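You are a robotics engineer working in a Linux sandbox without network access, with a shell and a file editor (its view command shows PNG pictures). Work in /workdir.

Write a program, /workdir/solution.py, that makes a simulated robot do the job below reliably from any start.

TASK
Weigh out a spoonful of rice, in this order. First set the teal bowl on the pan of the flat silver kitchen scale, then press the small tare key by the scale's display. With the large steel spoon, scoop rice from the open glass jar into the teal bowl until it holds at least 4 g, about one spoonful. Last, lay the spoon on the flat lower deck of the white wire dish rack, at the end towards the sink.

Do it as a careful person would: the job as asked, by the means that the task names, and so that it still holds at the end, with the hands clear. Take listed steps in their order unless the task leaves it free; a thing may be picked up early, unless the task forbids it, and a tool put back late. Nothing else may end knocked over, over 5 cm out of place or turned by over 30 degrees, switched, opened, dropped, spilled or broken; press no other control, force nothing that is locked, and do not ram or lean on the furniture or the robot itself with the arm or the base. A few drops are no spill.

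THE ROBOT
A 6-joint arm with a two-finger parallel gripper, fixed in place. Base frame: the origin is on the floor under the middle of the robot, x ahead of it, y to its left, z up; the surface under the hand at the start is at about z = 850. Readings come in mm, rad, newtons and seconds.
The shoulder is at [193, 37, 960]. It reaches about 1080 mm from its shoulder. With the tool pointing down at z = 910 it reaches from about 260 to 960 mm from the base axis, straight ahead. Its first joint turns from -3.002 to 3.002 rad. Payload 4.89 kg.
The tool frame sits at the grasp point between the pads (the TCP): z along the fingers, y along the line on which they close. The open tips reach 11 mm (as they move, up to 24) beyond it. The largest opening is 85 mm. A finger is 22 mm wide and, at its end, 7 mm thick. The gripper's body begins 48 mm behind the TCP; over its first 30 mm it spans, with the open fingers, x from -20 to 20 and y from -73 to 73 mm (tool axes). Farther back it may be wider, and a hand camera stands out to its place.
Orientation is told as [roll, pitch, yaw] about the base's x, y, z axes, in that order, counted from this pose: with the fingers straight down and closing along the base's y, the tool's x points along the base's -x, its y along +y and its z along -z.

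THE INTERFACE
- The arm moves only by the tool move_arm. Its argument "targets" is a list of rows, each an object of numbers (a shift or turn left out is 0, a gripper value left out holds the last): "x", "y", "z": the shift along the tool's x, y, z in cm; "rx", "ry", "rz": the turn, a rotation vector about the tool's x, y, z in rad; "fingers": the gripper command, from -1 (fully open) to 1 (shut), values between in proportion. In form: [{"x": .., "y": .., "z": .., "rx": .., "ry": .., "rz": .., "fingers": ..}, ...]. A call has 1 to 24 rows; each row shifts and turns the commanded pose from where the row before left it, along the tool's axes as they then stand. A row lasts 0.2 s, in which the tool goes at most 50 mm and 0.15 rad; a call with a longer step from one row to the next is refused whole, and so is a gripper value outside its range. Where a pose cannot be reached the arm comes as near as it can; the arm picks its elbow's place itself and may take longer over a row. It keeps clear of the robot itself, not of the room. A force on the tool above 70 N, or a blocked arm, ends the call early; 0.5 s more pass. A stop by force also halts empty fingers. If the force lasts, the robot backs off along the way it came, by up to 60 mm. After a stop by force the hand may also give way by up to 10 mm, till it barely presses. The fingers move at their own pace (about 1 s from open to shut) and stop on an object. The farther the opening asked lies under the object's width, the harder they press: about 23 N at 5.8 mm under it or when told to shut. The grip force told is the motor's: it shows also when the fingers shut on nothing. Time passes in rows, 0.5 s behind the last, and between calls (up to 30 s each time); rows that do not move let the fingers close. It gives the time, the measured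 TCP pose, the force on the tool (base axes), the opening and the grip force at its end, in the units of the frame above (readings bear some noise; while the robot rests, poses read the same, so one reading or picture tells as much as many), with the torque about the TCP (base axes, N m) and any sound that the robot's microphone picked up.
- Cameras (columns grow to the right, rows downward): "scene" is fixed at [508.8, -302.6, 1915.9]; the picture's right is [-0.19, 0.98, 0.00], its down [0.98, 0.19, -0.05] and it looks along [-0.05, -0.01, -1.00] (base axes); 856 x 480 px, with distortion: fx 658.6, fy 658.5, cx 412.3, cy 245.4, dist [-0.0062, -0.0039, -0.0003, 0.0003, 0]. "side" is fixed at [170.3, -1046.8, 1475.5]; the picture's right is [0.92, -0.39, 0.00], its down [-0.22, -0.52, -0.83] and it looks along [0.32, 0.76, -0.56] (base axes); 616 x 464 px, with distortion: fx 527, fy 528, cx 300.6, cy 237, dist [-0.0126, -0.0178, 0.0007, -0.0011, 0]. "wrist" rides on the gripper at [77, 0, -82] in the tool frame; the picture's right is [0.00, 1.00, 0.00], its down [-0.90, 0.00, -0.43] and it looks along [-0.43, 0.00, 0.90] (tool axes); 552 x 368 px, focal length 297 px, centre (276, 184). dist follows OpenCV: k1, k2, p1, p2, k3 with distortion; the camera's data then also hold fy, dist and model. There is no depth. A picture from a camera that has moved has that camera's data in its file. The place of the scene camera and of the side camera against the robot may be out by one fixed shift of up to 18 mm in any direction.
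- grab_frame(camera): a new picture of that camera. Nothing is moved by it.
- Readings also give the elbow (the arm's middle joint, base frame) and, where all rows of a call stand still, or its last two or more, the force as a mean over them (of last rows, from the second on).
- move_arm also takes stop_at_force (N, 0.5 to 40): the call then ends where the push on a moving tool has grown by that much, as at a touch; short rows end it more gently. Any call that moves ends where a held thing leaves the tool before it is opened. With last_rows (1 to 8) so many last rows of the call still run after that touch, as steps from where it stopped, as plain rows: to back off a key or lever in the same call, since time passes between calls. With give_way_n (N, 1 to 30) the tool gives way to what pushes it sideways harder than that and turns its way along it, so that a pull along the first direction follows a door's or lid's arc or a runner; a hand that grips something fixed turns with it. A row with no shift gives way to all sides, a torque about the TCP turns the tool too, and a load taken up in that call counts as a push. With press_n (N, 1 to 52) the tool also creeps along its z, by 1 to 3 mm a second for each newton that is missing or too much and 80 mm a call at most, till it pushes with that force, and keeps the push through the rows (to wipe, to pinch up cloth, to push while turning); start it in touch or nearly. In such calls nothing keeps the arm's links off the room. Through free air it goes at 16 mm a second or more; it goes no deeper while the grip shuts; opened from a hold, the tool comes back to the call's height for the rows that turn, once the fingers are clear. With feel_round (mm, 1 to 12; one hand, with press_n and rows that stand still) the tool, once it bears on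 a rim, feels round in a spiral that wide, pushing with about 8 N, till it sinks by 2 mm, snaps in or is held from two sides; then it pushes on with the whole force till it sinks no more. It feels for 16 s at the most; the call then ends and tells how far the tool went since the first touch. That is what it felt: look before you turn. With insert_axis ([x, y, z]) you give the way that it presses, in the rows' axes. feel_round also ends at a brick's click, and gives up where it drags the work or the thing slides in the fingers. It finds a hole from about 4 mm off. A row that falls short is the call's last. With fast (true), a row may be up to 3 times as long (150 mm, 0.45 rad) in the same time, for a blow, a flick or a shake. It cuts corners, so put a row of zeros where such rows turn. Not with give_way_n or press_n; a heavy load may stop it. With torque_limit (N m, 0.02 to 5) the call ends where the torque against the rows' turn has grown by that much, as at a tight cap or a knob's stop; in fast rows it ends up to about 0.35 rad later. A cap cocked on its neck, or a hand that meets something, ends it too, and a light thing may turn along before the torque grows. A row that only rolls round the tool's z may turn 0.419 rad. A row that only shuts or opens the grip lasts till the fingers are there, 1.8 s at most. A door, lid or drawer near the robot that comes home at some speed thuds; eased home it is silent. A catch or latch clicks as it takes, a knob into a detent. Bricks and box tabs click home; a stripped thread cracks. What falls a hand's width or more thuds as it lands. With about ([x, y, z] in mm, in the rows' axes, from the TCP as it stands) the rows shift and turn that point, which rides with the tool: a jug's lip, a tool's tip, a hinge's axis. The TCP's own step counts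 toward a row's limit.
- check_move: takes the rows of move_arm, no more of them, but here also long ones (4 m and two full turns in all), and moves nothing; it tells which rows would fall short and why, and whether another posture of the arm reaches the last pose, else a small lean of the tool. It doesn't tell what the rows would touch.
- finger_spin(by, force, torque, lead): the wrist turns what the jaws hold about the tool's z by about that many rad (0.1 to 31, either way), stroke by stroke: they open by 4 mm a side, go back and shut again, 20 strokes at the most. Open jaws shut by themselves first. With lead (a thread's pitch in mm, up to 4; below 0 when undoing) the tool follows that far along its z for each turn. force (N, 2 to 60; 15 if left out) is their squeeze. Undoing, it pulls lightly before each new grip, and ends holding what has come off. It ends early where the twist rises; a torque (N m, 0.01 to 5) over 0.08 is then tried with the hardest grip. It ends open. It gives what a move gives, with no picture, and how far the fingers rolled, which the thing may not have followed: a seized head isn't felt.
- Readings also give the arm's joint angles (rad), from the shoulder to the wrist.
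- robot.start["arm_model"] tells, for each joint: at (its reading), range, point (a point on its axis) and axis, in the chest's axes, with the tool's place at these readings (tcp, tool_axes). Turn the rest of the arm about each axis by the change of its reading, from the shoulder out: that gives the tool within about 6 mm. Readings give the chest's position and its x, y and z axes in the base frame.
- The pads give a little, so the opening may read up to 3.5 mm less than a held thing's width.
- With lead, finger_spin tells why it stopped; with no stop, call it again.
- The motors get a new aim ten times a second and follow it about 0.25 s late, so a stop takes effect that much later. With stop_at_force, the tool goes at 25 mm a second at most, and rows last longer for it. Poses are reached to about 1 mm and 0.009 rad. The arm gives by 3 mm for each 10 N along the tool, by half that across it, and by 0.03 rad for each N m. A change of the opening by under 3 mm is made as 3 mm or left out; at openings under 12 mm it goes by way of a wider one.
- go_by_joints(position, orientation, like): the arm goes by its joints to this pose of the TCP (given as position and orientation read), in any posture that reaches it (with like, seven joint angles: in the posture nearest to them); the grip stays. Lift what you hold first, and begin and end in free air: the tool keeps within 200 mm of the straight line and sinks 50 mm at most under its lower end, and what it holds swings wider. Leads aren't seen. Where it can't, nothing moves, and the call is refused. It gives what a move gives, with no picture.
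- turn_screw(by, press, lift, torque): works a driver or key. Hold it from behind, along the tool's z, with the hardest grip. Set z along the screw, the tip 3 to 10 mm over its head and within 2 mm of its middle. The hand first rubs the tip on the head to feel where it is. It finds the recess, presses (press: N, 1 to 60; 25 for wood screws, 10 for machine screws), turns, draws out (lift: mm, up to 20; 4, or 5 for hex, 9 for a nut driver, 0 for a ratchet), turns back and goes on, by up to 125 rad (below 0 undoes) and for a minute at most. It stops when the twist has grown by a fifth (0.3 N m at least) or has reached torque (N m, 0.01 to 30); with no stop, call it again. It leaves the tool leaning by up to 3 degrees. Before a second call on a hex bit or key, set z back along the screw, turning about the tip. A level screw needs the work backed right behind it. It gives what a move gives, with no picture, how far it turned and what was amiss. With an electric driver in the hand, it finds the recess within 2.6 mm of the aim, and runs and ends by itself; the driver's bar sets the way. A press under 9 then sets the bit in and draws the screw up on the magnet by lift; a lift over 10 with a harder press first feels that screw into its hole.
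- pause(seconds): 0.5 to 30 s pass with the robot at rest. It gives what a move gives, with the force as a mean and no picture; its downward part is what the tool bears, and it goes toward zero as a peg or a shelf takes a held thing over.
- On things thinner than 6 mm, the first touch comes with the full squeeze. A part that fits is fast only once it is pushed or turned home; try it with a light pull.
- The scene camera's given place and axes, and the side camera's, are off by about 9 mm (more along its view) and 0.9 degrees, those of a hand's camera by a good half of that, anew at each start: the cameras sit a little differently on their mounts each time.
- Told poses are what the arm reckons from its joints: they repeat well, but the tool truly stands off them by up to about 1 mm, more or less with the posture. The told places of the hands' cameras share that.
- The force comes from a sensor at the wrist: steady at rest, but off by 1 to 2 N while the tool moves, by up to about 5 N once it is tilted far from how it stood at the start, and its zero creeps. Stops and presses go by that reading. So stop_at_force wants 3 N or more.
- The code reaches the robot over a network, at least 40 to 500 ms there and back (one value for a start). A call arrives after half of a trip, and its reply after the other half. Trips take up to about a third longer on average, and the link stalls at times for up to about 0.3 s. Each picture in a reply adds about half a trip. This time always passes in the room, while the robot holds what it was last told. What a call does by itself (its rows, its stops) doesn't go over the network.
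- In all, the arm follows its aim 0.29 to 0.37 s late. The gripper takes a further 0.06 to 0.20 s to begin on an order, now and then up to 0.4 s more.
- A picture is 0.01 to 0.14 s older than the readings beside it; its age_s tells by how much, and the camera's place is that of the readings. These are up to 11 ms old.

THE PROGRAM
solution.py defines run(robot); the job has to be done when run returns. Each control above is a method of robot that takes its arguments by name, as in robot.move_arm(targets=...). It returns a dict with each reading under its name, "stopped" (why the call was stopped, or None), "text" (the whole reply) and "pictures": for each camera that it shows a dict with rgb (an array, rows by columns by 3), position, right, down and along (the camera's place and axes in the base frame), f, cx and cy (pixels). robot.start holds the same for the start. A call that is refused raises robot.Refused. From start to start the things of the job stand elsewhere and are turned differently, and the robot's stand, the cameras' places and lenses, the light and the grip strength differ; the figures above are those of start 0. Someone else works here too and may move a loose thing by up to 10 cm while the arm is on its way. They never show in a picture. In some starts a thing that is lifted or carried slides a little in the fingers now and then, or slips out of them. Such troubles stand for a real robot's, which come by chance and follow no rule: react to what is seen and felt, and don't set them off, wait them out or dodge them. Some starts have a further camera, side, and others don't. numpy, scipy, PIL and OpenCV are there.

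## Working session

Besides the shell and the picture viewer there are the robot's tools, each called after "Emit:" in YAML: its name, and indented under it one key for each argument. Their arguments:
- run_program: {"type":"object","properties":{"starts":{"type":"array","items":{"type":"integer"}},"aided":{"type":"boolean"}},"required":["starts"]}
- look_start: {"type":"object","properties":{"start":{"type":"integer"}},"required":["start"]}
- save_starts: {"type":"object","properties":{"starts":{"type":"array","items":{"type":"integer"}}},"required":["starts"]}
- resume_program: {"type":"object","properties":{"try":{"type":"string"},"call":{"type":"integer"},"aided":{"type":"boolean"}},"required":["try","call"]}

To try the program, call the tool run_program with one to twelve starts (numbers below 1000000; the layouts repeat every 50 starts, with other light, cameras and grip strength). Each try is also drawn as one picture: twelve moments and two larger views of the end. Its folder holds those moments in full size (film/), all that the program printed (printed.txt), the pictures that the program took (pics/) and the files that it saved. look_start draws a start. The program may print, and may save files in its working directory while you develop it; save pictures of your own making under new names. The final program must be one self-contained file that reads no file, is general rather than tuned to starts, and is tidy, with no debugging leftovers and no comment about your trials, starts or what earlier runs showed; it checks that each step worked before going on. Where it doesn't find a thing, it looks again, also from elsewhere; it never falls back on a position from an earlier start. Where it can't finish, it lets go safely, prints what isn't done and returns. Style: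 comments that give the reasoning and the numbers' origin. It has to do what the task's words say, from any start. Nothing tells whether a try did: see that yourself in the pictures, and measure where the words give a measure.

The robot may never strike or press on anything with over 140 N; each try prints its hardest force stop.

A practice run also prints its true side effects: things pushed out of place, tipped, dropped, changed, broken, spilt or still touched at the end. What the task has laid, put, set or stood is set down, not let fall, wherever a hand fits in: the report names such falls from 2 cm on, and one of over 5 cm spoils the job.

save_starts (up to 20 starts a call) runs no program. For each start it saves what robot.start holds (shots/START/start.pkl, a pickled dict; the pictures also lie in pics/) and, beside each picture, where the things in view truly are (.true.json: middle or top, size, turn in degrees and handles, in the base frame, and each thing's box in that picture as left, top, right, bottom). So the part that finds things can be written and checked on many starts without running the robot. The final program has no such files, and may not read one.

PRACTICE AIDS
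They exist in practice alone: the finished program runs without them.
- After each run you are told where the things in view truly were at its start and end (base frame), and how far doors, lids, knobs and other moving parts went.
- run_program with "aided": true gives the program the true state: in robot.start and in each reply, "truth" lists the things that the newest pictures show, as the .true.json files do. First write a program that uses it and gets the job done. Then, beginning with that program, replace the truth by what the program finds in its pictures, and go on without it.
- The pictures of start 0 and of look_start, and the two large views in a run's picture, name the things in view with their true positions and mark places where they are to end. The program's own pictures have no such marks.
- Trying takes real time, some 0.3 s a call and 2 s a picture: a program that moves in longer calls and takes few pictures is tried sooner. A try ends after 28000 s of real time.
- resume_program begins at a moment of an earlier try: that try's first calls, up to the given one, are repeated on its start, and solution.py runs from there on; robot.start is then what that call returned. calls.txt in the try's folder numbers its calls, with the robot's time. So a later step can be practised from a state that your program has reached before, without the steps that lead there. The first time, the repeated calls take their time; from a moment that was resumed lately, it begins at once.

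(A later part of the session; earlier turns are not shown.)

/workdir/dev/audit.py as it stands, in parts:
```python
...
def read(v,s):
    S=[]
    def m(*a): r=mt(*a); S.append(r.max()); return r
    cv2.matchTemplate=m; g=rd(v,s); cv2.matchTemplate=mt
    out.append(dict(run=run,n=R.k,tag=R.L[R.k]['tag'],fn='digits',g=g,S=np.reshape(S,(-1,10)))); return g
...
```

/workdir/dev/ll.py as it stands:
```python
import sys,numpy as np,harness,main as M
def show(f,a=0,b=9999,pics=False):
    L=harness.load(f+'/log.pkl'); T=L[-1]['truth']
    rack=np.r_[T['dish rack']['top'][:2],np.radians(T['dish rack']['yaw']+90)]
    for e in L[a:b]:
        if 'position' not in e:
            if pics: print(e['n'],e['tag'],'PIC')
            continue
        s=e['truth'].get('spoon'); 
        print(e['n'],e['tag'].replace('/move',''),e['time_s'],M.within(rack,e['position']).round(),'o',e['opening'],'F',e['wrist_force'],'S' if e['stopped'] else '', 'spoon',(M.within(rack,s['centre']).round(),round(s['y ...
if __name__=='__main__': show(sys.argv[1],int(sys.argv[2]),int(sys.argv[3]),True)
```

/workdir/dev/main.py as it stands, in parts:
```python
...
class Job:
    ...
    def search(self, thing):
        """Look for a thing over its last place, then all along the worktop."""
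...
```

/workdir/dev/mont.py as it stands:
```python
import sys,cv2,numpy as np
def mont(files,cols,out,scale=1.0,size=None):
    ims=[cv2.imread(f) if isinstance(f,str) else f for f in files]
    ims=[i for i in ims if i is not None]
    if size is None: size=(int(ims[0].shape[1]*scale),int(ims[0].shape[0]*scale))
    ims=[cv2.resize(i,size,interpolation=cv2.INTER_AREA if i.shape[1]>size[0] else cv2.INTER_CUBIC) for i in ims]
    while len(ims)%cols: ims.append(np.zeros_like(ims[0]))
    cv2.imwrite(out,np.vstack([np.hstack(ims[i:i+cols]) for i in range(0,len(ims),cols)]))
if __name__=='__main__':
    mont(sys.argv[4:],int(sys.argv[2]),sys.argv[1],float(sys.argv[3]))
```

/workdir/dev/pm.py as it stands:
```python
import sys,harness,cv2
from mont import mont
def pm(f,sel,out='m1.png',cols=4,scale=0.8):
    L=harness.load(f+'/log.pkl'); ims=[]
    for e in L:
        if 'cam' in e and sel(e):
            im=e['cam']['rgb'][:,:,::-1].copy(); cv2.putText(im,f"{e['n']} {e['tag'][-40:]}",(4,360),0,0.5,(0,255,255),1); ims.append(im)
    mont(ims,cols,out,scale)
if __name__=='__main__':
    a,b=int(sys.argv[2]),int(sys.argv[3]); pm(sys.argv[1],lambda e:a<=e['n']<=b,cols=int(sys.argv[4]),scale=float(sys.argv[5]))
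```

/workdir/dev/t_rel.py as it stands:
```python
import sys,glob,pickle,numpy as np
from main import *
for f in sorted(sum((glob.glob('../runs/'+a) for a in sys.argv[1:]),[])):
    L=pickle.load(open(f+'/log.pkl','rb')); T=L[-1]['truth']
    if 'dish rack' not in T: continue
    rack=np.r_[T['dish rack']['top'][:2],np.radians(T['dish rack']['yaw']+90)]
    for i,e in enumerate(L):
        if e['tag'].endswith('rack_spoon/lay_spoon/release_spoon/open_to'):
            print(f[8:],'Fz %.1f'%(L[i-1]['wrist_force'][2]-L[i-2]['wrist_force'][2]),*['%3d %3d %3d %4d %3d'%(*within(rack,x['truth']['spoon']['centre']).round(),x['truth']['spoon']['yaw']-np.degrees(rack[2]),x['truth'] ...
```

Emit:
run_program:
  starts: [54,100,101,102,103,105,106,107,112,113,114,108]
  aided: true

```text
start 54: the program ran to its end; ended at 435 s after 225 calls; force stops 0; side effects: none; picture: runs/036_start54/film.png
truly, at the start (base frame, mm): bowl middle [591.0, -130.0, 880.0], turned -118.0 degrees; kitchen scale pan top [218.0, -536.0, 868.0], turned -140.0 degrees; kitchen scale tare button middle [109.0, -491.0, 869.0], slid to -0.0 (shut 0.0, open 2.0); spoon middle [431.0, -229.0, 853.0], turned -140.0 degrees; rice jar middle [321.0, -369.0, 924.0], turned 175.0 degrees; dish rack top [597.0, -603.0, 901.0], turned -140.0 degrees
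truly, at the end (base frame, mm): bowl middle [219.0, -537.0, 898.0], turned -120.0 degrees; kitchen scale pan top [218.0, -536.0, 868.0], turned -140.0 degrees; kitchen scale tare button middle [109.0, -491.0, 869.0], slid to -0.0 (shut 0.0, open 2.0); spoon middle [603.0, -601.0, 905.0], turned -113.0 degrees; rice jar middle [321.0, -369.0, 924.0], turned 175.0 degrees; dish rack top [597.0, -603.0, 901.0], turned -140.0 degrees; cutlery cup middle [680.0, -684.0, 948.0], turned -140.0 degrees; dish rack middle [540.0, -690.0, 988.0], turned -140.0 degrees; lid middle [514.0, -408.0, 858.0], turned 130.0 degrees; drip tray middle [540.0, -690.0, 869.0], turned -140.0 degrees; tap spout middle [919.0, -388.0, 902.0], turned to 0.0 degrees (shut -28.0, open 28.0); washing-up liquid middle [996.0, -503.0, 963.0], turned -140.0 degrees; kitchen tap middle [977.0, -393.0, 943.0], turned to -0.0 degrees (shut 0.0, open 28.0)
truly, parts that move: kitchen scale tare button slides from 0 (shut) to 2 (open) mm: -0 at the start, -0 to 1.5 on the way, -0 at the end; hob power key slides from 0 (shut) to 2 (open) mm: -0 at the start, -0 to -0 on the way, -0 at the end; back ring key slides from 0 (shut) to 2 (open) mm: -0 at the start, -0 to -0 on the way, -0 at the end; front ring key slides from 0 (shut) to 2 (open) mm: -0 at the start, -0 to -0 on the way, -0 at the end; hob minus key slides from 0 (shut) to 2 (open) mm: -0 at the start, -0 to -0 on the way, -0 at the end; tap spout turns from -28 (shut) to 28 (open) degrees: 0 at the start, 0 to 0 on the way, 0 at the end; hob plus key slides from 0 (shut) to 2 (open) mm: -0 at the start, -0 to -0 on the way, -0 at the end; left sink cupboard door turns from 0 (shut) to 88 (open) degrees: 0 at the start, 0 to 0 on the way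, 0 at the end
The scale shows 0 g.
The scale shows 2 g.
The scale shows 3 g.
STOP 141 fill_bowl/hold_spoon/take_spoon/move stopped in row 3: the held thing left the tool; the commanded pose is now the measured one
The scale shows 4 g.
The scale shows 4 g.
The scale shows 5 g.
Done.
calls 226 pics 62 t 435.0 real 2660

start 100: the program ran to its end; ended at 414 s after 231 calls; force stops 0; side effects: none; picture: runs/036_start100/film.png
truly, at the start (base frame, mm): bowl middle [608.0, -102.0, 880.0], turned -50.0 degrees; kitchen scale pan top [318.0, -572.0, 868.0], turned -129.0 degrees; kitchen scale tare button middle [202.0, -549.0, 869.0], slid to -0.0 (shut 0.0, open 2.0); spoon middle [417.0, -266.0, 853.0], turned 67.0 degrees; rice jar middle [459.0, -430.0, 924.0], turned 37.0 degrees; dish rack top [703.0, -566.0, 901.0], turned -129.0 degrees; lid middle [584.0, -390.0, 858.0], turned 141.0 degrees
truly, at the end (base frame, mm): bowl middle [319.0, -572.0, 898.0], turned -51.0 degrees; kitchen scale pan top [318.0, -572.0, 868.0], turned -129.0 degrees; kitchen scale tare button middle [202.0, -549.0, 869.0], slid to -0.0 (shut 0.0, open 2.0); spoon middle [709.0, -561.0, 905.0], turned -102.0 degrees; rice jar middle [459.0, -430.0, 924.0], turned 37.0 degrees; dish rack top [703.0, -566.0, 901.0], turned -129.0 degrees; cutlery cup middle [800.0, -629.0, 948.0], turned -129.0 degrees; dish rack middle [663.0, -662.0, 988.0], turned -129.0 degrees; lid middle [584.0, -390.0, 858.0], turned 141.0 degrees; drip tray middle [663.0, -662.0, 869.0], turned -129.0 degrees; tap spout middle [978.0, -293.0, 902.0], turned to 0.0 degrees (shut -28.0, open 28.0); washing-up liquid middle [1075.0, -392.0, 963.0], turned -129.0 degrees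; kitchen tap middle [1035.0, -287.0, 943.0], turned to -0.0 degrees (shut 0.0, open 28.0)
truly, parts that move: kitchen scale tare button slides from 0 (shut) to 2 (open) mm: -0 at the start, -0 to 1.3 on the way, -0 at the end; hob power key slides from 0 (shut) to 2 (open) mm: -0 at the start, -0 to -0 on the way, -0 at the end; back ring key slides from 0 (shut) to 2 (open) mm: -0 at the start, -0 to -0 on the way, -0 at the end; front ring key slides from 0 (shut) to 2 (open) mm: -0 at the start, -0 to -0 on the way, -0 at the end; hob minus key slides from 0 (shut) to 2 (open) mm: -0 at the start, -0 to -0 on the way, -0 at the end; tap spout turns from -28 (shut) to 28 (open) degrees: 0 at the start, 0 to 0 on the way, 0 at the end; hob plus key slides from 0 (shut) to 2 (open) mm: -0 at the start, -0 to -0 on the way, -0 at the end; right sink cupboard door turns from 0 (shut) to 100 (open) degrees: 0 at the start, 0 to 0 on the way, 0 at the end
STOP 60 fill_bowl/hold_spoon/lay_on_edge/slide_spoon/move stopped in row 6: the held thing left the tool; the commanded pose is now the measured one
STOP 72 fill_bowl/hold_spoon/lay_on_edge/slide_spoon/move stopped in row 18: the held thing left the tool; the commanded pose is now the measured one
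STOP 100 fill_bowl/hold_spoon/lift_spoon/<genexpr>/travel/move stopped in row 5: the held thing left the tool; the commanded pose is now the measured one
The scale shows 2 g.
The scale shows 4 g.
The scale shows 6 g.
Done.
calls 232 pics 66 t 414.3 real 1959

start 101: the program ran to its end; ended at 361 s after 187 calls; force stops 0; side effects: none; picture: runs/036_start101/film.png
truly, at the start (base frame, mm): bowl middle [646.0, -97.0, 880.0], turned 64.0 degrees; kitchen scale pan top [228.0, -562.0, 868.0], turned -138.0 degrees; kitchen scale tare button middle [117.0, -522.0, 869.0], slid to -0.0 (shut 0.0, open 2.0); spoon middle [450.0, -267.0, 853.0], turned -173.0 degrees; rice jar middle [417.0, -466.0, 924.0], turned -44.0 degrees; dish rack top [610.0, -612.0, 901.0], turned -138.0 degrees; lid middle [519.0, -421.0, 858.0], turned 132.0 degrees; tap spout middle [922.0, -383.0, 902.0], turned to 0.0 degrees (shut -28.0, open 28.0); cutlery cup middle [696.0, -689.0, 948.0], turned -138.0 degrees; dish rack middle [556.0, -702.0, 988.0], turned -138.0 degrees
truly, at the end (base frame, mm): bowl middle [228.0, -561.0, 898.0], turned 64.0 degrees; kitchen scale pan top [228.0, -562.0, 868.0], turned -138.0 degrees; kitchen scale tare button middle [117.0, -522.0, 869.0], slid to -0.0 (shut 0.0, open 2.0); spoon middle [616.0, -608.0, 905.0], turned -111.0 degrees; rice jar middle [417.0, -466.0, 924.0], turned -44.0 degrees; dish rack top [610.0, -612.0, 901.0], turned -138.0 degrees; cutlery cup middle [696.0, -689.0, 948.0], turned -138.0 degrees; dish rack middle [556.0, -702.0, 988.0], turned -138.0 degrees; lid middle [519.0, -421.0, 858.0], turned 132.0 degrees; drip tray middle [556.0, -702.0, 869.0], turned -138.0 degrees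; tap spout middle [922.0, -383.0, 902.0], turned to 0.0 degrees (shut -28.0, open 28.0); washing-up liquid middle [1004.0, -495.0, 963.0], turned -138.0 degrees; kitchen tap middle [980.0, -386.0, 943.0], turned to -0.0 degrees (shut 0.0, open 28.0)
truly, parts that move: kitchen scale tare button slides from 0 (shut) to 2 (open) mm: -0 at the start, -0 to 1.1 on the way, -0 at the end; tap spout turns from -28 (shut) to 28 (open) degrees: 0 at the start, 0 to 0 on the way, 0 at the end; hob power key slides from 0 (shut) to 2 (open) mm: -0 at the start, -0 to -0 on the way, -0 at the end; back ring key slides from 0 (shut) to 2 (open) mm: -0 at the start, -0 to -0 on the way, -0 at the end; front ring key slides from 0 (shut) to 2 (open) mm: -0 at the start, -0 to -0 on the way, -0 at the end; hob minus key slides from 0 (shut) to 2 (open) mm: -0 at the start, -0 to -0 on the way, -0 at the end; left sink cupboard door turns from 0 (shut) to 88 (open) degrees: 0 at the start, 0 to 0 on the way, 0 at the end; cutlery drawer slides from 0 (shut) to 350 (open) mm: 0 at the start, 0 to 0 on the way, 0 at the end
STOP 62 fill_bowl/hold_spoon/lay_on_edge/slide_spoon/move stopped in row 1: the held thing left the tool; the commanded pose is now the measured one
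The scale shows 2 g.
The scale shows 3 g.
The scale shows 4 g.
The scale shows 5 g.
Done.
calls 188 pics 53 t 361.3 real 1879

start 102: the program ran to its end; ended at 463 s after 211 calls; force stops 0; side effects: none; picture: runs/036_start102/film.png
truly, at the start (base frame, mm): bowl middle [642.0, -41.0, 880.0], turned -151.0 degrees; kitchen scale pan top [311.0, -533.0, 868.0], turned -130.0 degrees; kitchen scale tare button middle [196.0, -508.0, 869.0], slid to -0.0 (shut 0.0, open 2.0); spoon middle [475.0, -230.0, 853.0], turned 168.0 degrees; rice jar middle [459.0, -456.0, 924.0], turned -38.0 degrees; dish rack top [696.0, -535.0, 901.0], turned -130.0 degrees; lid middle [582.0, -356.0, 858.0], turned 140.0 degrees
truly, at the end (base frame, mm): bowl middle [310.0, -532.0, 898.0], turned -150.0 degrees; kitchen scale pan top [311.0, -533.0, 868.0], turned -130.0 degrees; kitchen scale tare button middle [196.0, -508.0, 869.0], slid to -0.0 (shut 0.0, open 2.0); spoon middle [702.0, -530.0, 905.0], turned -102.0 degrees; rice jar middle [459.0, -456.0, 924.0], turned -38.0 degrees; dish rack top [696.0, -535.0, 901.0], turned -130.0 degrees; cutlery cup middle [792.0, -600.0, 948.0], turned -130.0 degrees; dish rack middle [655.0, -631.0, 988.0], turned -130.0 degrees; drip tray middle [655.0, -631.0, 869.0], turned -130.0 degrees; lid middle [582.0, -356.0, 858.0], turned 140.0 degrees; tap spout middle [977.0, -269.0, 902.0], turned to 0.0 degrees (shut -28.0, open 28.0); washing-up liquid middle [1072.0, -369.0, 963.0], turned -130.0 degrees; kitchen tap middle [1035.0, -264.0, 943.0], turned to -0.0 degrees (shut 0.0, open 28.0)
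truly, parts that move: kitchen scale tare button slides from 0 (shut) to 2 (open) mm: -0 at the start, -0 to 1 on the way, -0 at the end; hob power key slides from 0 (shut) to 2 (open) mm: -0 at the start, -0 to -0 on the way, -0 at the end; back ring key slides from 0 (shut) to 2 (open) mm: -0 at the start, -0 to -0 on the way, -0 at the end; front ring key slides from 0 (shut) to 2 (open) mm: -0 at the start, -0 to -0 on the way, -0 at the end; hob minus key slides from 0 (shut) to 2 (open) mm: -0 at the start, -0 to -0 on the way, -0 at the end; tap spout turns from -28 (shut) to 28 (open) degrees: 0 at the start, 0 to 0 on the way, 0 at the end; hob plus key slides from 0 (shut) to 2 (open) mm: -0 at the start, -0 to -0 on the way, -0 at the end; left sink cupboard door turns from 0 (shut) to 88 (open) degrees: 0 at the start, 0 to 0 on the way, 0 at the end
The scale shows 0 g.
The scale shows 2 g.
STOP 127 fill_bowl/hold_spoon/take_spoon/move stopped in row 3: the held thing left the tool; the commanded pose is now the measured one
The scale shows 2 g.
The scale shows 4 g.
The scale shows 5 g.
Done.
calls 212 pics 58 t 463.2 real 2365

start 103: the program ran to its end; ended at 480 s after 218 calls; force stops 0; side effects: none; picture: runs/036_start103/film.png
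truly, at the start (base frame, mm): bowl middle [730.0, -63.0, 880.0], turned 76.0 degrees; kitchen scale pan top [340.0, -555.0, 868.0], turned -131.0 degrees; kitchen scale tare button middle [226.0, -528.0, 869.0], slid to -0.0 (shut 0.0, open 2.0); spoon middle [487.0, -260.0, 853.0], turned 39.0 degrees; rice jar middle [508.0, -422.0, 924.0], turned 46.0 degrees; dish rack top [726.0, -564.0, 901.0], turned -131.0 degrees
truly, at the end (base frame, mm): bowl middle [339.0, -555.0, 898.0], turned 77.0 degrees; kitchen scale pan top [340.0, -555.0, 868.0], turned -131.0 degrees; kitchen scale tare button middle [226.0, -528.0, 869.0], slid to -0.0 (shut 0.0, open 2.0); spoon middle [730.0, -560.0, 905.0], turned -105.0 degrees; rice jar middle [508.0, -422.0, 924.0], turned 46.0 degrees; dish rack top [726.0, -564.0, 901.0], turned -131.0 degrees; cutlery cup middle [820.0, -632.0, 948.0], turned -131.0 degrees; dish rack middle [682.0, -659.0, 988.0], turned -131.0 degrees; lid middle [614.0, -384.0, 858.0], turned 139.0 degrees; drip tray middle [682.0, -659.0, 869.0], turned -131.0 degrees; tap spout middle [1011.0, -303.0, 902.0], turned to 0.0 degrees (shut -28.0, open 28.0); washing-up liquid middle [1104.0, -405.0, 963.0], turned -131.0 degrees; kitchen tap middle [1069.0, -300.0, 943.0], turned to -0.0 degrees (shut 0.0, open 28.0)
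truly, parts that move: kitchen scale tare button slides from 0 (shut) to 2 (open) mm: -0 at the start, -0 to 0.9 on the way, -0 at the end; hob power key slides from 0 (shut) to 2 (open) mm: -0 at the start, -0 to -0 on the way, -0 at the end; back ring key slides from 0 (shut) to 2 (open) mm: -0 at the start, -0 to -0 on the way, -0 at the end; front ring key slides from 0 (shut) to 2 (open) mm: -0 at the start, -0 to -0 on the way, -0 at the end; hob minus key slides from 0 (shut) to 2 (open) mm: -0 at the start, -0 to -0 on the way, -0 at the end; tap spout turns from -28 (shut) to 28 (open) degrees: 0 at the start, 0 to 0 on the way, 0 at the end; kitchen tap turns from 0 (shut) to 28 (open) degrees: -0 at the start, -0 to -0 on the way, -0 at the end; hob plus key slides from 0 (shut) to 2 (open) mm: -0 at the start, -0 to -0 on the way, -0 at the end
The scale shows 0 g.
The scale shows 2 g.
The scale shows 3 g.
The scale shows 3 g.
The scale shows 4 g.
The scale shows 5 g.
Done.
calls 219 pics 60 t 480.4 real 2647

start 105: the program ran to its end; ended at 316 s after 169 calls; force stops 0; side effects: none; picture: runs/036_start105/film.png
truly, at the start (base frame, mm): bowl middle [704.0, -119.0, 880.0], turned -123.0 degrees; kitchen scale pan top [264.0, -576.0, 868.0], turned -140.0 degrees; kitchen scale tare button middle [155.0, -532.0, 869.0], slid to -0.0 (shut 0.0, open 2.0); spoon middle [477.0, -270.0, 853.0], turned -140.0 degrees; rice jar middle [440.0, -485.0, 924.0], turned -162.0 degrees; dish rack top [643.0, -643.0, 901.0], turned -140.0 degrees; kitchen scale middle [252.0, -562.0, 859.0], turned -140.0 degrees; hob power key middle [143.0, -662.0, 856.0], slid to -0.0 (shut 0.0, open 2.0)
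truly, at the end (base frame, mm): bowl middle [265.0, -576.0, 898.0], turned -127.0 degrees; kitchen scale pan top [264.0, -576.0, 868.0], turned -140.0 degrees; kitchen scale tare button middle [155.0, -532.0, 869.0], slid to -0.0 (shut 0.0, open 2.0); spoon middle [650.0, -638.0, 905.0], turned -114.0 degrees; rice jar middle [440.0, -485.0, 924.0], turned -162.0 degrees; dish rack top [643.0, -643.0, 901.0], turned -140.0 degrees; cutlery cup middle [726.0, -724.0, 948.0], turned -140.0 degrees; dish rack middle [586.0, -730.0, 988.0], turned -140.0 degrees; drip tray middle [586.0, -730.0, 869.0], turned -140.0 degrees; lid middle [560.0, -448.0, 858.0], turned 130.0 degrees; tap spout middle [965.0, -428.0, 902.0], turned to 0.0 degrees (shut -28.0, open 28.0); washing-up liquid middle [1042.0, -543.0, 963.0], turned -140.0 degrees; kitchen tap middle [1023.0, -433.0, 943.0], turned to -0.0 degrees (shut 0.0, open 28.0)
truly, parts that move: kitchen scale tare button slides from 0 (shut) to 2 (open) mm: -0 at the start, -0 to 2 on the way, -0 at the end; hob power key slides from 0 (shut) to 2 (open) mm: -0 at the start, -0 to -0 on the way, -0 at the end; back ring key slides from 0 (shut) to 2 (open) mm: -0 at the start, -0 to -0 on the way, -0 at the end; front ring key slides from 0 (shut) to 2 (open) mm: -0 at the start, -0 to -0 on the way, -0 at the end; hob minus key slides from 0 (shut) to 2 (open) mm: -0 at the start, -0 to -0 on the way, -0 at the end; tap spout turns from -28 (shut) to 28 (open) degrees: 0 at the start, 0 to 0 on the way, 0 at the end; left sink cupboard door turns from 0 (shut) to 88 (open) degrees: 0 at the start, 0 to 0 on the way, 0 at the end; kitchen tap turns from 0 (shut) to 28 (open) degrees: -0 at the start, -0 to -0 on the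 way, -0 at the end
The scale shows 2 g.
The scale shows 3 g.
The scale shows 4 g.
The scale shows 5 g.
Done.
calls 170 pics 48 t 316.4 real 1687

start 106: the program ran to its end; ended at 340 s after 184 calls; force stops 0; side effects: none; picture: runs/036_start106/film.png
truly, at the start (base frame, mm): bowl middle [643.0, -82.0, 880.0], turned 7.0 degrees; kitchen scale pan top [346.0, -569.0, 868.0], turned -129.0 degrees; kitchen scale tare button middle [230.0, -547.0, 869.0], slid to -0.0 (shut 0.0, open 2.0); spoon middle [465.0, -272.0, 853.0], turned 61.0 degrees; rice jar middle [503.0, -473.0, 924.0], turned -16.0 degrees; dish rack top [731.0, -559.0, 901.0], turned -129.0 degrees; lid middle [611.0, -384.0, 858.0], turned 141.0 degrees
truly, at the end (base frame, mm): bowl middle [345.0, -569.0, 898.0], turned 9.0 degrees; kitchen scale pan top [346.0, -569.0, 868.0], turned -129.0 degrees; kitchen scale tare button middle [230.0, -547.0, 869.0], slid to -0.0 (shut 0.0, open 2.0); spoon middle [735.0, -557.0, 905.0], turned -101.0 degrees; rice jar middle [503.0, -473.0, 924.0], turned -16.0 degrees; dish rack top [731.0, -559.0, 901.0], turned -129.0 degrees; cutlery cup middle [828.0, -622.0, 948.0], turned -129.0 degrees; dish rack middle [692.0, -656.0, 988.0], turned -129.0 degrees; drip tray middle [692.0, -656.0, 869.0], turned -129.0 degrees; lid middle [611.0, -384.0, 858.0], turned 141.0 degrees; tap spout middle [1004.0, -285.0, 902.0], turned to 0.0 degrees (shut -28.0, open 28.0); washing-up liquid middle [1102.0, -382.0, 963.0], turned -129.0 degrees; kitchen tap middle [1061.0, -278.0, 943.0], turned to -0.0 degrees (shut 0.0, open 28.0)
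truly, parts that move: kitchen scale tare button slides from 0 (shut) to 2 (open) mm: -0 at the start, -0 to 1.5 on the way, -0 at the end; hob power key slides from 0 (shut) to 2 (open) mm: -0 at the start, -0 to -0 on the way, -0 at the end; back ring key slides from 0 (shut) to 2 (open) mm: -0 at the start, -0 to -0 on the way, -0 at the end; front ring key slides from 0 (shut) to 2 (open) mm: -0 at the start, -0 to -0 on the way, -0 at the end; hob minus key slides from 0 (shut) to 2 (open) mm: -0 at the start, -0 to -0 on the way, -0 at the end; tap spout turns from -28 (shut) to 28 (open) degrees: 0 at the start, 0 to 0 on the way, 0 at the end; hob plus key slides from 0 (shut) to 2 (open) mm: -0 at the start, -0 to -0 on the way, -0 at the end; kitchen tap turns from 0 (shut) to 28 (open) degrees: -0 at the start, -0 to -0 on the way, -0 at the end
STOP 60 fill_bowl/hold_spoon/lay_on_edge/slide_spoon/move stopped in row 23: the held thing left the tool; the commanded pose is now the measured one
The scale shows 2 g.
The scale shows 4 g.
The scale shows 5 g.
STOP 158 rack_spoon/hold_spoon/take_spoon/move stopped in row 3: the held thing left the tool; the commanded pose is now the measured one
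Done.
calls 185 pics 54 t 340.2 real 1616

start 107: the program ran to its end; ended at 291 s after 142 calls; force stops 0; side effects: none; picture: runs/036_start107/film.png
truly, at the start (base frame, mm): bowl middle [689.0, -96.0, 880.0], turned 149.0 degrees; kitchen scale pan top [296.0, -519.0, 868.0], turned -134.0 degrees; kitchen scale tare button middle [183.0, -487.0, 869.0], slid to -0.0 (shut 0.0, open 2.0); spoon middle [421.0, -248.0, 853.0], turned 65.0 degrees; rice jar middle [451.0, -445.0, 924.0], turned 14.0 degrees; dish rack top [681.0, -545.0, 901.0], turned -134.0 degrees; kitchen scale middle [283.0, -507.0, 859.0], turned -134.0 degrees; hob power key middle [185.0, -618.0, 856.0], slid to -0.0 (shut 0.0, open 2.0); back ring key middle [147.0, -657.0, 856.0], slid to -0.0 (shut 0.0, open 2.0); lid middle [577.0, -360.0, 858.0], turned 136.0 degrees
truly, at the end (base frame, mm): bowl middle [296.0, -519.0, 898.0], turned 148.0 degrees; kitchen scale pan top [296.0, -519.0, 868.0], turned -134.0 degrees; kitchen scale tare button middle [183.0, -487.0, 869.0], slid to -0.0 (shut 0.0, open 2.0); spoon middle [687.0, -540.0, 905.0], turned -108.0 degrees; rice jar middle [451.0, -445.0, 924.0], turned 14.0 degrees; dish rack top [681.0, -545.0, 901.0], turned -134.0 degrees; cutlery cup middle [772.0, -616.0, 948.0], turned -134.0 degrees; dish rack middle [633.0, -638.0, 988.0], turned -134.0 degrees; lid middle [577.0, -360.0, 858.0], turned 136.0 degrees; drip tray middle [633.0, -638.0, 869.0], turned -134.0 degrees; tap spout middle [977.0, -296.0, 902.0], turned to 0.0 degrees (shut -28.0, open 28.0); washing-up liquid middle [1066.0, -402.0, 963.0], turned -134.0 degrees; kitchen tap middle [1035.0, -295.0, 943.0], turned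 to -0.0 degrees (shut 0.0, open 28.0)
truly, parts that move: kitchen scale tare button slides from 0 (shut) to 2 (open) mm: -0 at the start, -0 to 1.3 on the way, -0 at the end; hob power key slides from 0 (shut) to 2 (open) mm: -0 at the start, -0 to -0 on the way, -0 at the end; back ring key slides from 0 (shut) to 2 (open) mm: -0 at the start, -0 to -0 on the way, -0 at the end; front ring key slides from 0 (shut) to 2 (open) mm: -0 at the start, -0 to -0 on the way, -0 at the end; hob minus key slides from 0 (shut) to 2 (open) mm: -0 at the start, -0 to -0 on the way, -0 at the end; tap spout turns from -28 (shut) to 28 (open) degrees: 0 at the start, 0 to 0 on the way, 0 at the end; kitchen tap turns from 0 (shut) to 28 (open) degrees: -0 at the start, -0 to -0 on the way, -0 at the end; cutlery drawer slides from 0 (shut) to 350 (open) mm: 0 at the start, 0 to 0 on the way, 0 at the end
The scale shows 2 g.
The scale shows 3 g.
The scale shows 5 g.
Done.
calls 143 pics 39 t 291.3 real 1502

start 112: the program ran to its end; ended at 380 s after 164 calls; force stops 0; side effects: none; picture: runs/036_start112/film.png
truly, at the start (base frame, mm): bowl middle [685.0, -96.0, 880.0], turned -106.0 degrees; kitchen scale pan top [273.0, -543.0, 868.0], turned -138.0 degrees; kitchen scale tare button middle [162.0, -503.0, 869.0], slid to -0.0 (shut 0.0, open 2.0); spoon middle [455.0, -249.0, 853.0], turned -140.0 degrees; rice jar middle [466.0, -451.0, 924.0], turned 51.0 degrees; dish rack top [655.0, -594.0, 901.0], turned -138.0 degrees; lid middle [564.0, -402.0, 858.0], turned 132.0 degrees
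truly, at the end (base frame, mm): bowl middle [273.0, -542.0, 898.0], turned -104.0 degrees; kitchen scale pan top [273.0, -543.0, 868.0], turned -138.0 degrees; kitchen scale tare button middle [162.0, -503.0, 869.0], slid to -0.0 (shut 0.0, open 2.0); spoon middle [656.0, -591.0, 905.0], turned -114.0 degrees; rice jar middle [466.0, -451.0, 924.0], turned 51.0 degrees; dish rack top [655.0, -594.0, 901.0], turned -138.0 degrees; cutlery cup middle [741.0, -671.0, 948.0], turned -138.0 degrees; dish rack middle [601.0, -683.0, 988.0], turned -138.0 degrees; drip tray middle [601.0, -683.0, 869.0], turned -138.0 degrees; lid middle [564.0, -402.0, 858.0], turned 132.0 degrees; tap spout middle [968.0, -365.0, 902.0], turned to 0.0 degrees (shut -28.0, open 28.0); washing-up liquid middle [1049.0, -477.0, 963.0], turned -138.0 degrees; kitchen tap middle [1025.0, -368.0, 943.0], turned to -0.0 degrees (shut 0.0, open 28.0)
truly, parts that move: kitchen scale tare button slides from 0 (shut) to 2 (open) mm: -0 at the start, -0 to 1.6 on the way, -0 at the end; hob power key slides from 0 (shut) to 2 (open) mm: -0 at the start, -0 to -0 on the way, -0 at the end; back ring key slides from 0 (shut) to 2 (open) mm: -0 at the start, -0 to -0 on the way, -0 at the end; front ring key slides from 0 (shut) to 2 (open) mm: -0 at the start, -0 to -0 on the way, -0 at the end; hob minus key slides from 0 (shut) to 2 (open) mm: -0 at the start, -0 to -0 on the way, -0 at the end; tap spout turns from -28 (shut) to 28 (open) degrees: 0 at the start, 0 to 0 on the way, 0 at the end; left sink cupboard door turns from 0 (shut) to 88 (open) degrees: 0 at the start, 0 to 0 on the way, 0 at the end; kitchen tap turns from 0 (shut) to 28 (open) degrees: -0 at the start, -0 to -0 on the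 way, -0 at the end
The scale shows 0 g.
The scale shows 2 g.
The scale shows 4 g.
The scale shows 5 g.
Done.
calls 165 pics 47 t 380.2 real 2222

start 113: the program ran to its end; ended at 511 s after 212 calls; force stops 0; side effects: none; picture: runs/036_start113/film.png
truly, at the start (base frame, mm): bowl middle [682.0, -259.0, 880.0], turned -150.0 degrees; kitchen scale pan top [216.0, -629.0, 868.0], turned -141.0 degrees; kitchen scale tare button middle [107.0, -583.0, 869.0], slid to -0.0 (shut 0.0, open 2.0); spoon middle [400.0, -368.0, 853.0], turned -57.0 degrees; rice jar middle [337.0, -523.0, 924.0], turned -126.0 degrees; dish rack top [594.0, -701.0, 901.0], turned -141.0 degrees; lid middle [514.0, -504.0, 858.0], turned 129.0 degrees
truly, at the end (base frame, mm): bowl middle [217.0, -625.0, 898.0], turned -151.0 degrees; kitchen scale pan top [216.0, -629.0, 868.0], turned -141.0 degrees; kitchen scale tare button middle [107.0, -583.0, 869.0], slid to -0.0 (shut 0.0, open 2.0); spoon middle [598.0, -696.0, 905.0], turned -117.0 degrees; rice jar middle [337.0, -523.0, 924.0], turned -126.0 degrees; dish rack top [594.0, -701.0, 901.0], turned -141.0 degrees; cutlery cup middle [676.0, -783.0, 948.0], turned -141.0 degrees; dish rack middle [536.0, -787.0, 988.0], turned -141.0 degrees; lid middle [514.0, -504.0, 858.0], turned 129.0 degrees; drip tray middle [536.0, -787.0, 869.0], turned -141.0 degrees; tap spout middle [919.0, -490.0, 902.0], turned to 0.0 degrees (shut -28.0, open 28.0); washing-up liquid middle [994.0, -606.0, 963.0], turned -141.0 degrees; kitchen tap middle [976.0, -496.0, 943.0], turned to -0.0 degrees (shut 0.0, open 28.0)
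truly, parts that move: kitchen scale tare button slides from 0 (shut) to 2 (open) mm: -0 at the start, -0 to 2 on the way, -0 at the end; hob power key slides from 0 (shut) to 2 (open) mm: -0 at the start, -0 to -0 on the way, -0 at the end; back ring key slides from 0 (shut) to 2 (open) mm: -0 at the start, -0 to -0 on the way, -0 at the end; front ring key slides from 0 (shut) to 2 (open) mm: -0 at the start, -0 to -0 on the way, -0 at the end; hob minus key slides from 0 (shut) to 2 (open) mm: -0 at the start, -0 to -0 on the way, -0 at the end; tap spout turns from -28 (shut) to 28 (open) degrees: 0 at the start, 0 to 0 on the way, 0 at the end; kitchen tap turns from 0 (shut) to 28 (open) degrees: -0 at the start, -0 to -0 on the way, -0 at the end; hob plus key slides from 0 (shut) to 2 (open) mm: -0 at the start, -0 to -0 on the way, -0 at the end
The scale shows 0 g.
The scale shows 0 g.
The scale shows 2 g.
The scale shows 3 g.
The scale shows 4 g.
The scale shows 5 g.
Done.
calls 213 pics 57 t 510.9 real 2739

start 114: the program ran to its end; ended at 406 s after 192 calls; force stops 0; side effects: none; picture: runs/036_start114/film.png
truly, at the start (base frame, mm): bowl middle [662.0, -29.0, 880.0], turned 11.0 degrees; kitchen scale pan top [315.0, -500.0, 868.0], turned -131.0 degrees; kitchen scale tare button middle [201.0, -474.0, 869.0], slid to -0.0 (shut 0.0, open 2.0); spoon middle [477.0, -220.0, 853.0], turned 133.0 degrees; rice jar middle [449.0, -407.0, 924.0], turned 143.0 degrees; dish rack top [701.0, -505.0, 901.0], turned -131.0 degrees; lid middle [587.0, -325.0, 858.0], turned 139.0 degrees
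truly, at the end (base frame, mm): bowl middle [316.0, -500.0, 898.0], turned 11.0 degrees; kitchen scale pan top [315.0, -500.0, 868.0], turned -131.0 degrees; kitchen scale tare button middle [201.0, -474.0, 869.0], slid to -0.0 (shut 0.0, open 2.0); spoon middle [704.0, -501.0, 905.0], turned -105.0 degrees; rice jar middle [449.0, -407.0, 924.0], turned 143.0 degrees; dish rack top [701.0, -505.0, 901.0], turned -131.0 degrees; cutlery cup middle [796.0, -571.0, 948.0], turned -131.0 degrees; dish rack middle [658.0, -600.0, 988.0], turned -131.0 degrees; drip tray middle [658.0, -600.0, 869.0], turned -131.0 degrees; lid middle [587.0, -325.0, 858.0], turned 139.0 degrees; tap spout middle [983.0, -240.0, 902.0], turned to 0.0 degrees (shut -28.0, open 28.0); washing-up liquid middle [1078.0, -341.0, 963.0], turned -131.0 degrees; kitchen tap middle [1041.0, -236.0, 943.0], turned to -0.0 degrees (shut 0.0, open 28.0)
truly, parts that move: kitchen scale tare button slides from 0 (shut) to 2 (open) mm: -0 at the start, -0 to 1.1 on the way, -0 at the end; hob power key slides from 0 (shut) to 2 (open) mm: -0 at the start, -0 to -0 on the way, -0 at the end; back ring key slides from 0 (shut) to 2 (open) mm: -0 at the start, -0 to -0 on the way, -0 at the end; front ring key slides from 0 (shut) to 2 (open) mm: -0 at the start, -0 to -0 on the way, -0 at the end; hob minus key slides from 0 (shut) to 2 (open) mm: -0 at the start, -0 to -0 on the way, -0 at the end; tap spout turns from -28 (shut) to 28 (open) degrees: 0 at the start, 0 to 0 on the way, 0 at the end; kitchen tap turns from 0 (shut) to 28 (open) degrees: -0 at the start, -0 to -0 on the way, -0 at the end; hob plus key slides from 0 (shut) to 2 (open) mm: -0 at the start, -0 to -0 on the way, -0 at the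 end
The scale shows 2 g.
The scale shows 3 g.
The scale shows 4 g.
The scale shows 5 g.
Done.
calls 193 pics 52 t 405.6 real 2188

start 108: the program ran to its end; ended at 294 s after 156 calls; force stops 0; side effects: none; picture: runs/036_start108/film.png
truly, at the start (base frame, mm): bowl middle [610.0, -155.0, 880.0], turned -178.0 degrees; kitchen scale pan top [170.0, -564.0, 868.0], turned -138.0 degrees; kitchen scale tare button middle [59.0, -524.0, 869.0], slid to -0.0 (shut 0.0, open 2.0); spoon middle [385.0, -279.0, 853.0], turned -133.0 degrees; rice jar middle [289.0, -434.0, 924.0], turned -80.0 degrees; dish rack top [551.0, -618.0, 901.0], turned -138.0 degrees; lid middle [462.0, -425.0, 858.0], turned 132.0 degrees
truly, at the end (base frame, mm): bowl middle [170.0, -564.0, 898.0], turned -177.0 degrees; kitchen scale pan top [170.0, -564.0, 868.0], turned -138.0 degrees; kitchen scale tare button middle [59.0, -524.0, 869.0], slid to -0.0 (shut 0.0, open 2.0); spoon middle [570.0, -614.0, 905.0], turned -121.0 degrees; rice jar middle [289.0, -434.0, 924.0], turned -80.0 degrees; dish rack top [551.0, -618.0, 901.0], turned -138.0 degrees; cutlery cup middle [637.0, -695.0, 948.0], turned -138.0 degrees; dish rack middle [497.0, -707.0, 988.0], turned -138.0 degrees; lid middle [462.0, -425.0, 858.0], turned 132.0 degrees; drip tray middle [497.0, -707.0, 869.0], turned -138.0 degrees; tap spout middle [865.0, -391.0, 902.0], turned to 0.0 degrees (shut -28.0, open 28.0); washing-up liquid middle [946.0, -503.0, 963.0], turned -138.0 degrees; kitchen tap middle [923.0, -394.0, 943.0], turned to -0.0 degrees (shut 0.0, open 28.0)
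truly, parts that move: kitchen scale tare button slides from 0 (shut) to 2 (open) mm: -0 at the start, -0 to 2 on the way, -0 at the end; hob power key slides from 0 (shut) to 2 (open) mm: -0 at the start, -0 to -0 on the way, -0 at the end; back ring key slides from 0 (shut) to 2 (open) mm: -0 at the start, -0 to -0 on the way, -0 at the end; front ring key slides from 0 (shut) to 2 (open) mm: -0 at the start, -0 to -0 on the way, -0 at the end; hob minus key slides from 0 (shut) to 2 (open) mm: -0 at the start, -0 to -0 on the way, -0 at the end; tap spout turns from -28 (shut) to 28 (open) degrees: 0 at the start, 0 to 0 on the way, 0 at the end; kitchen tap turns from 0 (shut) to 28 (open) degrees: -0 at the start, -0 to -0 on the way, -0 at the end; left sink cupboard door turns from 0 (shut) to 88 (open) degrees: 0 at the start, 0 to 0 on the way, 0 at the end
STOP 60 fill_bowl/hold_spoon/lay_on_edge/slide_spoon/move stopped in row 8: the held thing left the tool; the commanded pose is now the measured one
The scale shows 2 g.
The scale shows 3 g.
The scale shows 5 g.
Done.
calls 157 pics 44 t 294.3 real 1461
```

```bash
cd /workdir/dev; cp main.py main_036.py; python3 t_rel.py '036_*'; python3 ll.py ../runs/036_start54 120 150 | cut -c1-230
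```

```text
036_start100 |Fz 1.7 | -2   4  67  -63  25 |  2   8  55  -63   2 |  2   8  55  -63   0 |  2   8  55  -63   0
036_start101 |Fz 1.4 | -2   3  67  -62  25 |  1   7  55  -62   0 |  1   7  55  -62   0 |  1   7  55  -62   0
036_start102 |Fz 3.1 |  0   3  66  -63  22 |  1   8  55  -62   4 |  1   8  55  -62   0 |  1   8  55  -62   0
036_start103 |Fz 1.4 | -1   3  66  -63  19 |  0   6  55  -64   0 |  0   6  55  -64   0 |  0   6  55  -64   0
036_start105 |Fz 2.0 | -1   6  66  -62  19 |  1   9  55  -64   0 |  1   9  55  -64   0 |  1   9  55  -64   0
036_start106 |Fz 2.7 |  1   1  66  -62  21 |  2   4  55  -62   1 |  2   4  55  -62   0 |  2   4  55  -62   0
036_start107 |Fz 2.4 | -2   5  66  -63  24 |  1   8  56  -64   5 |  1   8  55  -64   0 |  1   8  55  -64   0
036_start112 |Fz 1.5 | -2   3  65  -62  20 | -1   3  55  -66   3 | -2   3  55  -66   0 | -2   3  55  -66   0
036_start113 |Fz 1.4 | -3   4  67  -63  25 | -1   6  55  -66   0 | -1   6  55  -66   0 | -1   6  55  -66   0
036_start114 |Fz 2.0 | -3   3  66  -62  19 |  0   5  55  -64   0 |  0   5  55  -64   0 |  0   5  55  -64   0
036_start54 |Fz 2.8 |  0   4  65  -62  21 |  2   5  56  -63   6 |  2   6  55  -63   0 |  2   6  55  -63   0
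120 fill_bowl/pour/come_by/travel 217.3 [-344.  -86.  203.] o 12.0 F [0.9, 3.3, 1.0]  spoon (array([-319., -167.,  198.]), -72, 4)
121 fill_bowl/pour/come_by/look PIC
122 fill_bowl/pour 223.0 [-290. -256.  230.] o 12.0 F [0.2, 0.1, -2.5]  spoon (array([-293., -248.,  144.]), 107, 96)
123 fill_bowl/pour 224.5 [-290. -256.  330.] o 12.0 F [0.1, -0.8, -2.5]  spoon (array([-293., -248.,  244.]), 112, 96)
124 fill_bowl/read_scale/look_at/travel 227.0 [-340. -226.  251.] o 12.0 F [0.2, 1.7, 0.7]  spoon (array([-339., -285.,  188.]), -90, 47)
125 fill_bowl/read_scale/look_at/look PIC
126 fill_bowl/hold_spoon/lay_on_edge/lay_spoon/travel 232.1 [-376.  210.  198.] o 12.0 F [1.0, 1.0, 2.1]  spoon (array([-305.,  171.,  175.]), -28, 16)
127 fill_bowl/hold_spoon/lay_on_edge/lay_spoon 237.6 [-432.  240.  117.] o 12.0 F [0.4, 1.1, 1.5]  spoon (array([-360.,  201.,   94.]), -28, 16)
128 fill_bowl/hold_spoon/lay_on_edge/lay_spoon 243.1 [-489.  272.   33.] o 12.0 F [0.4, 0.6, 3.0]  spoon (array([-415.,  232.,   17.]), -28, 10)
129 fill_bowl/hold_spoon/lay_on_edge/lay_spoon 245.2 [-497.  276.   11.] o 12.0 F [0.6, 1.7, 4.0]  spoon (array([-422.,  236.,    4.]), -28, 1)
130 fill_bowl/hold_spoon/lay_on_edge/lay_spoon/release_spoon/open_to 246.3 [-497.  276.    9.] o 23.9 F [0.0, 1.3, 2.7]  spoon (array([-422.,  236.,    3.]), -28, 0)
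131 fill_bowl/hold_spoon/lay_on_edge/lay_spoon/release_spoon/rise 247.8 [-497.  275.   70.] o 23.9 F [1.0, 1.4, 1.3]  spoon (array([-422.,  236.,    3.]), -28, 0)
132 fill_bowl/hold_spoon/look PIC
133 fill_bowl/hold_spoon/take_spoon/open_to 249.6 [-497.  275.   70.] o 26.9 F [0.9, 1.6, 1.2]  spoon (array([-422.,  236.,    3.]), -28, 0)
134 fill_bowl/hold_spoon/take_spoon/close_in/travel 250.9 [-491.  273.   58.] o 26.9 F [0.5, 1.7, 1.9]  spoon (array([-422.,  236.,    3.]), -28, 0)
135 fill_bowl/hold_spoon/take_spoon/close_in/look PIC
136 fill_bowl/hold_spoon/take_spoon 252.3 [-492.  273.   31.] o 26.9 F [0.9, 1.2, 2.4]  spoon (array([-422.,  236.,    3.]), -28, 0)
137 fill_bowl/hold_spoon/take_spoon/touch 254.2 [-491.  273.    9.] o 26.9 F [0.5, 1.2, 1.8]  spoon (array([-422.,  236.,    3.]), -28, 0)
138 fill_bowl/hold_spoon/take_spoon/unmoved/look PIC
139 fill_bowl/hold_spoon/take_spoon 255.6 [-492.  273.    8.] o 26.9 F [0.9, 1.0, 2.1]  spoon (array([-422.,  236.,    3.]), -28, 0)
140 fill_bowl/hold_spoon/take_spoon/shut/open_to 257.1 [-492.  272.    8.] o 12.0 F [0.6, 1.1, 2.0]  spoon (array([-424.,  235.,    3.]), -28, 0)
141 fill_bowl/hold_spoon/take_spoon 258.4 [-492.  272.   39.] o 0.0 F [-0.1, 1.0, 1.7] S spoon (array([-425.,  235.,    3.]), -28, 0)
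142 fill_bowl/hold_spoon/take_spoon/open_to 259.8 [-492.  272.   39.] o 26.0 F [-0.2, 0.8, 1.7]  spoon (array([-425.,  235.,    3.]), -28, 0)
143 fill_bowl/hold_spoon/take_spoon/rise 261.2 [-493.  272.   89.] o 26.0 F [0.5, 0.7, 1.8]  spoon (array([-425.,  235.,    3.]), -28, 0)
144 fill_bowl/hold_spoon/look PIC
145 fill_bowl/hold_spoon/take_spoon/open_to 262.5 [-493.  272.   89.] o 26.0 F [0.4, 0.7, 1.7]  spoon (array([-425.,  235.,    3.]), -28, 0)
146 fill_bowl/hold_spoon/take_spoon/close_in/travel 263.8 [-494.  272.   58.] o 26.0 F [0.3, 0.9, 2.2]  spoon (array([-425.,  235.,    3.]), -28, 0)
147 fill_bowl/hold_spoon/take_spoon/close_in/look PIC
148 fill_bowl/hold_spoon/take_spoon 265.2 [-493.  273.   31.] o 26.0 F [0.7, 1.0, 2.2]  spoon (array([-425.,  235.,    3.]), -28, 0)
149 fill_bowl/hold_spoon/take_spoon/touch 267.1 [-494.  272.    9.] o 26.0 F [0.7, 1.2, 2.5]  spoon (array([-425.,  235.,    3.]), -28, 0)
```

```bash
cd /workdir/dev; python3 ll.py ../runs/036_start108 138 157 | cut -c1-230; python3 pm.py ../runs/036_start108 140 157 2 1.0
```

```text
138 rack_spoon/hold_spoon/take_spoon/close_in/travel 263.9 [-487.  272.   59.] o 26.9 F [1.5, 1.4, 1.2]  spoon (array([-421.,  236.,    3.]), -29, 0)
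139 rack_spoon/hold_spoon/take_spoon/close_in/look PIC
140 rack_spoon/hold_spoon/take_spoon 265.4 [-488.  273.   31.] o 26.9 F [1.5, 1.3, 0.8]  spoon (array([-421.,  236.,    3.]), -29, 0)
141 rack_spoon/hold_spoon/take_spoon/touch 267.3 [-488.  273.    8.] o 26.9 F [1.3, 1.4, 1.2]  spoon (array([-421.,  236.,    3.]), -29, 0)
142 rack_spoon/hold_spoon/take_spoon/unmoved/look PIC
143 rack_spoon/hold_spoon/take_spoon 270.5 [-478.  267.   15.] o 26.9 F [0.9, -0.6, 0.3]  spoon (array([-421.,  236.,    3.]), -29, 0)
144 rack_spoon/hold_spoon/take_spoon/shut/open_to 272.1 [-478.  267.   15.] o 11.9 F [0.5, 0.0, 0.5]  spoon (array([-421.,  236.,    3.]), -29, 0)
145 rack_spoon/hold_spoon/take_spoon 273.4 [-478.  267.   45.] o 11.5 F [0.7, 0.0, -1.2]  spoon (array([-421.,  236.,   33.]), -29, 0)
146 rack_spoon/hold_spoon/lift_spoon/<genexpr>/travel 275.3 [-410.  228.   46.] o 11.9 F [0.0, -0.1, -0.7]  spoon (array([-356.,  198.,   15.]), -29, 7)
147 rack_spoon/hold_spoon/lift_spoon/<genexpr>/travel 277.6 [-409.  230.  206.] o 11.9 F [0.1, -0.1, -1.1]  spoon (array([-356.,  201.,  172.]), -29, 9)
148 rack_spoon/hold_spoon/seated/look PIC
149 rack_spoon/travel 281.9 [-35.  57. 234.] o 11.9 F [0.9, -0.3, 0.5]  spoon (array([  3.,  14., 195.]), -59, 29)
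150 rack_spoon/seated/look PIC
151 rack_spoon/lay_spoon/travel 283.4 [-35.  57. 233.] o 11.9 F [0.5, -0.8, 0.4]  spoon (array([  3.,  14., 195.]), -59, 29)
152 rack_spoon/lay_spoon 288.9 [-36.  58. 117.] o 11.9 F [0.0, -0.6, 0.7]  spoon (array([ 2., 14., 79.]), -59, 29)
153 rack_spoon/lay_spoon 290.8 [-37.  58.  85.] o 0.0 F [0.4, -0.4, 0.7] S spoon (array([ 8., 16., 58.]), -73, 21)
154 rack_spoon/lay_spoon/release_spoon/rise 292.4 [-37.  58. 144.] o 0.0 F [0.2, -0.4, 0.2]  spoon (array([10., 17., 55.]), -73, 0)
155 rack_spoon/look PIC
156 rack_spoon/rise 294.3 [-37.  58. 240.] o 0.0 F [-0.4, -0.4, 0.9]  spoon (array([10., 17., 55.]), -73, 0)
```

View /workdir/dev/m1.png

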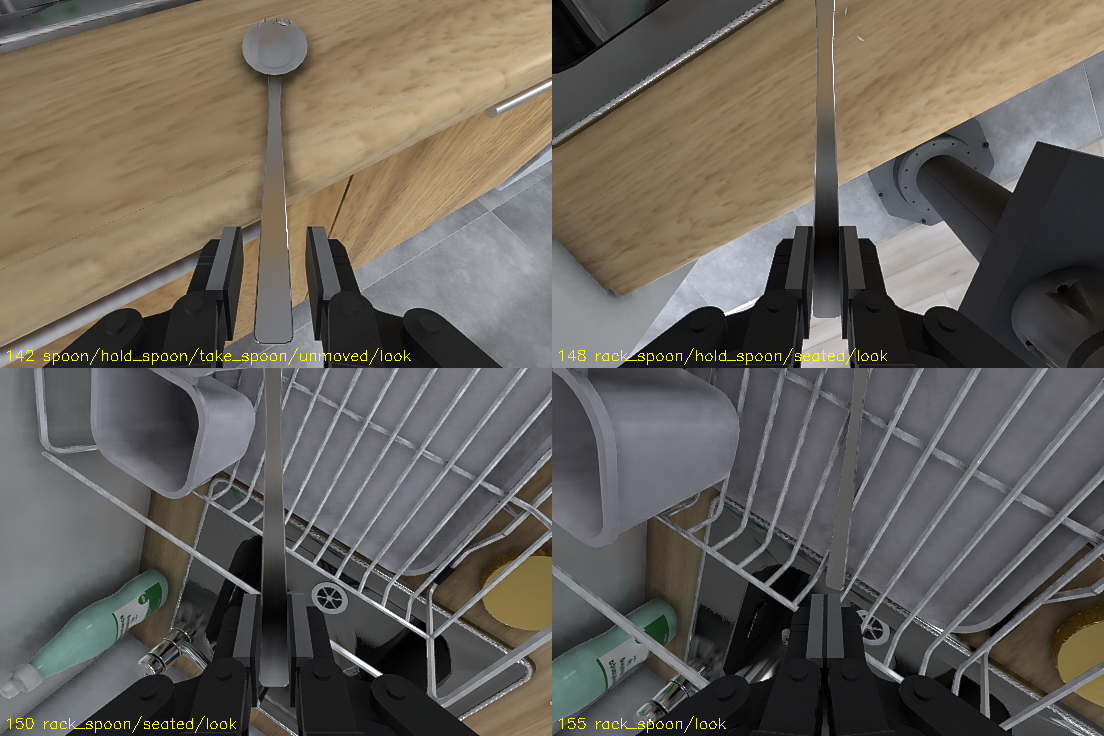

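```bash
cd /workdir/dev; python3 -m pyflakes main.py 2>&1 | head; awk 'length>120{print FILENAME": "FNR": "length}' main.py; python3 - <<'E'
import re,ast
s=open('main.py').read(); t=ast.parse(s)
names=set()
for n in ast.walk(t):
    if isinstance(n,(ast.FunctionDef,ast.ClassDef)): names.add(n.name)
    if isinstance(n,ast.Name) and isinstance(n.ctx,ast.Store): names.add(n.id)
    if isinstance(n,ast.Attribute) and isinstance(n.ctx,ast.Store): names.add(n.attr)
    if isinstance(n,ast.arg): names.add(n.arg)
print([n for n in names if len(re.findall(r'\b'+n+r'\b',s))<2])
print([l for l in s.split('\n') if re.search(r'\b(starts?|runs?|tr(y|ies|ied)|earlier|debug|truth)\b',l) and ('#' in l or '"""' in l)])
E
wc main.py; cat t_edge.py | head -40
```

```text
python3.13: No module named pyflakes
main.py: 853: 121
['w']
["# pan and places on the rack from the middle of the lower deck's end by the sink; in both, x runs"]
 1178  7678 60650 main.py
import sys,glob,copy,numpy as np,harness,main as M
from main import *
for run in sys.argv[1:]:
    L=harness.load(f'../runs/{run}/log.pkl'); T=L[-1]['truth']
    rack=np.r_[T['dish rack']['top'][:2],np.radians(T['dish rack']['yaw']+90)]
    op=85; V=[]
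    for e in L:
        op=e.get('opening',op)
        if 'cam' in e and e['name']=='grab_frame': V.append((e,op))
    mount=calibrated([View(e['cam'],o,np.zeros(6)) for e,o in V if e['tag'].startswith('survey/look_at')])
    n=0
    for e,o in V:
        s=e['truth'].get('spoon')
        if not s or 'hold_spoon' not in e['tag'] or within(rack,s['centre'])[0]>-400 or s['centre'][2]>856: continue
        n+=1
        if n>9: break
        p=np.r_[s['centre'][:2],np.radians(s['yaw'])]; out=[]
        for mask in (0,1):
            v=View(e['cam'],o,mount)
            if mask:
                r,c=np.indices(v.hidden.shape); rays=np.dstack([c,r,r*0+1])@np.linalg.inv(v.lens).T@v.axes.T
                spots=v.position+rays*(COUNTER-v.position[2])/np.minimum(rays[...,2:],-1e-3)
                v.hidden|=within(rack,spots)[...,0]<COUNTER_EDGE
            f,m,w=fit([v],SPOON,grid(around(p[0],6,1),around(p[1],6,1),around(p[2],.06,.02)),(1,1,.02,0,0),2.5)
            out.append('%s m%.2f w%.2f'%(np.r_[within(p,at(f))[:2],np.degrees(wrapped(f[2]-p[2]))].round(1),m,w))
        print(run,e['n'],e['tag'][-26:],*out)
```

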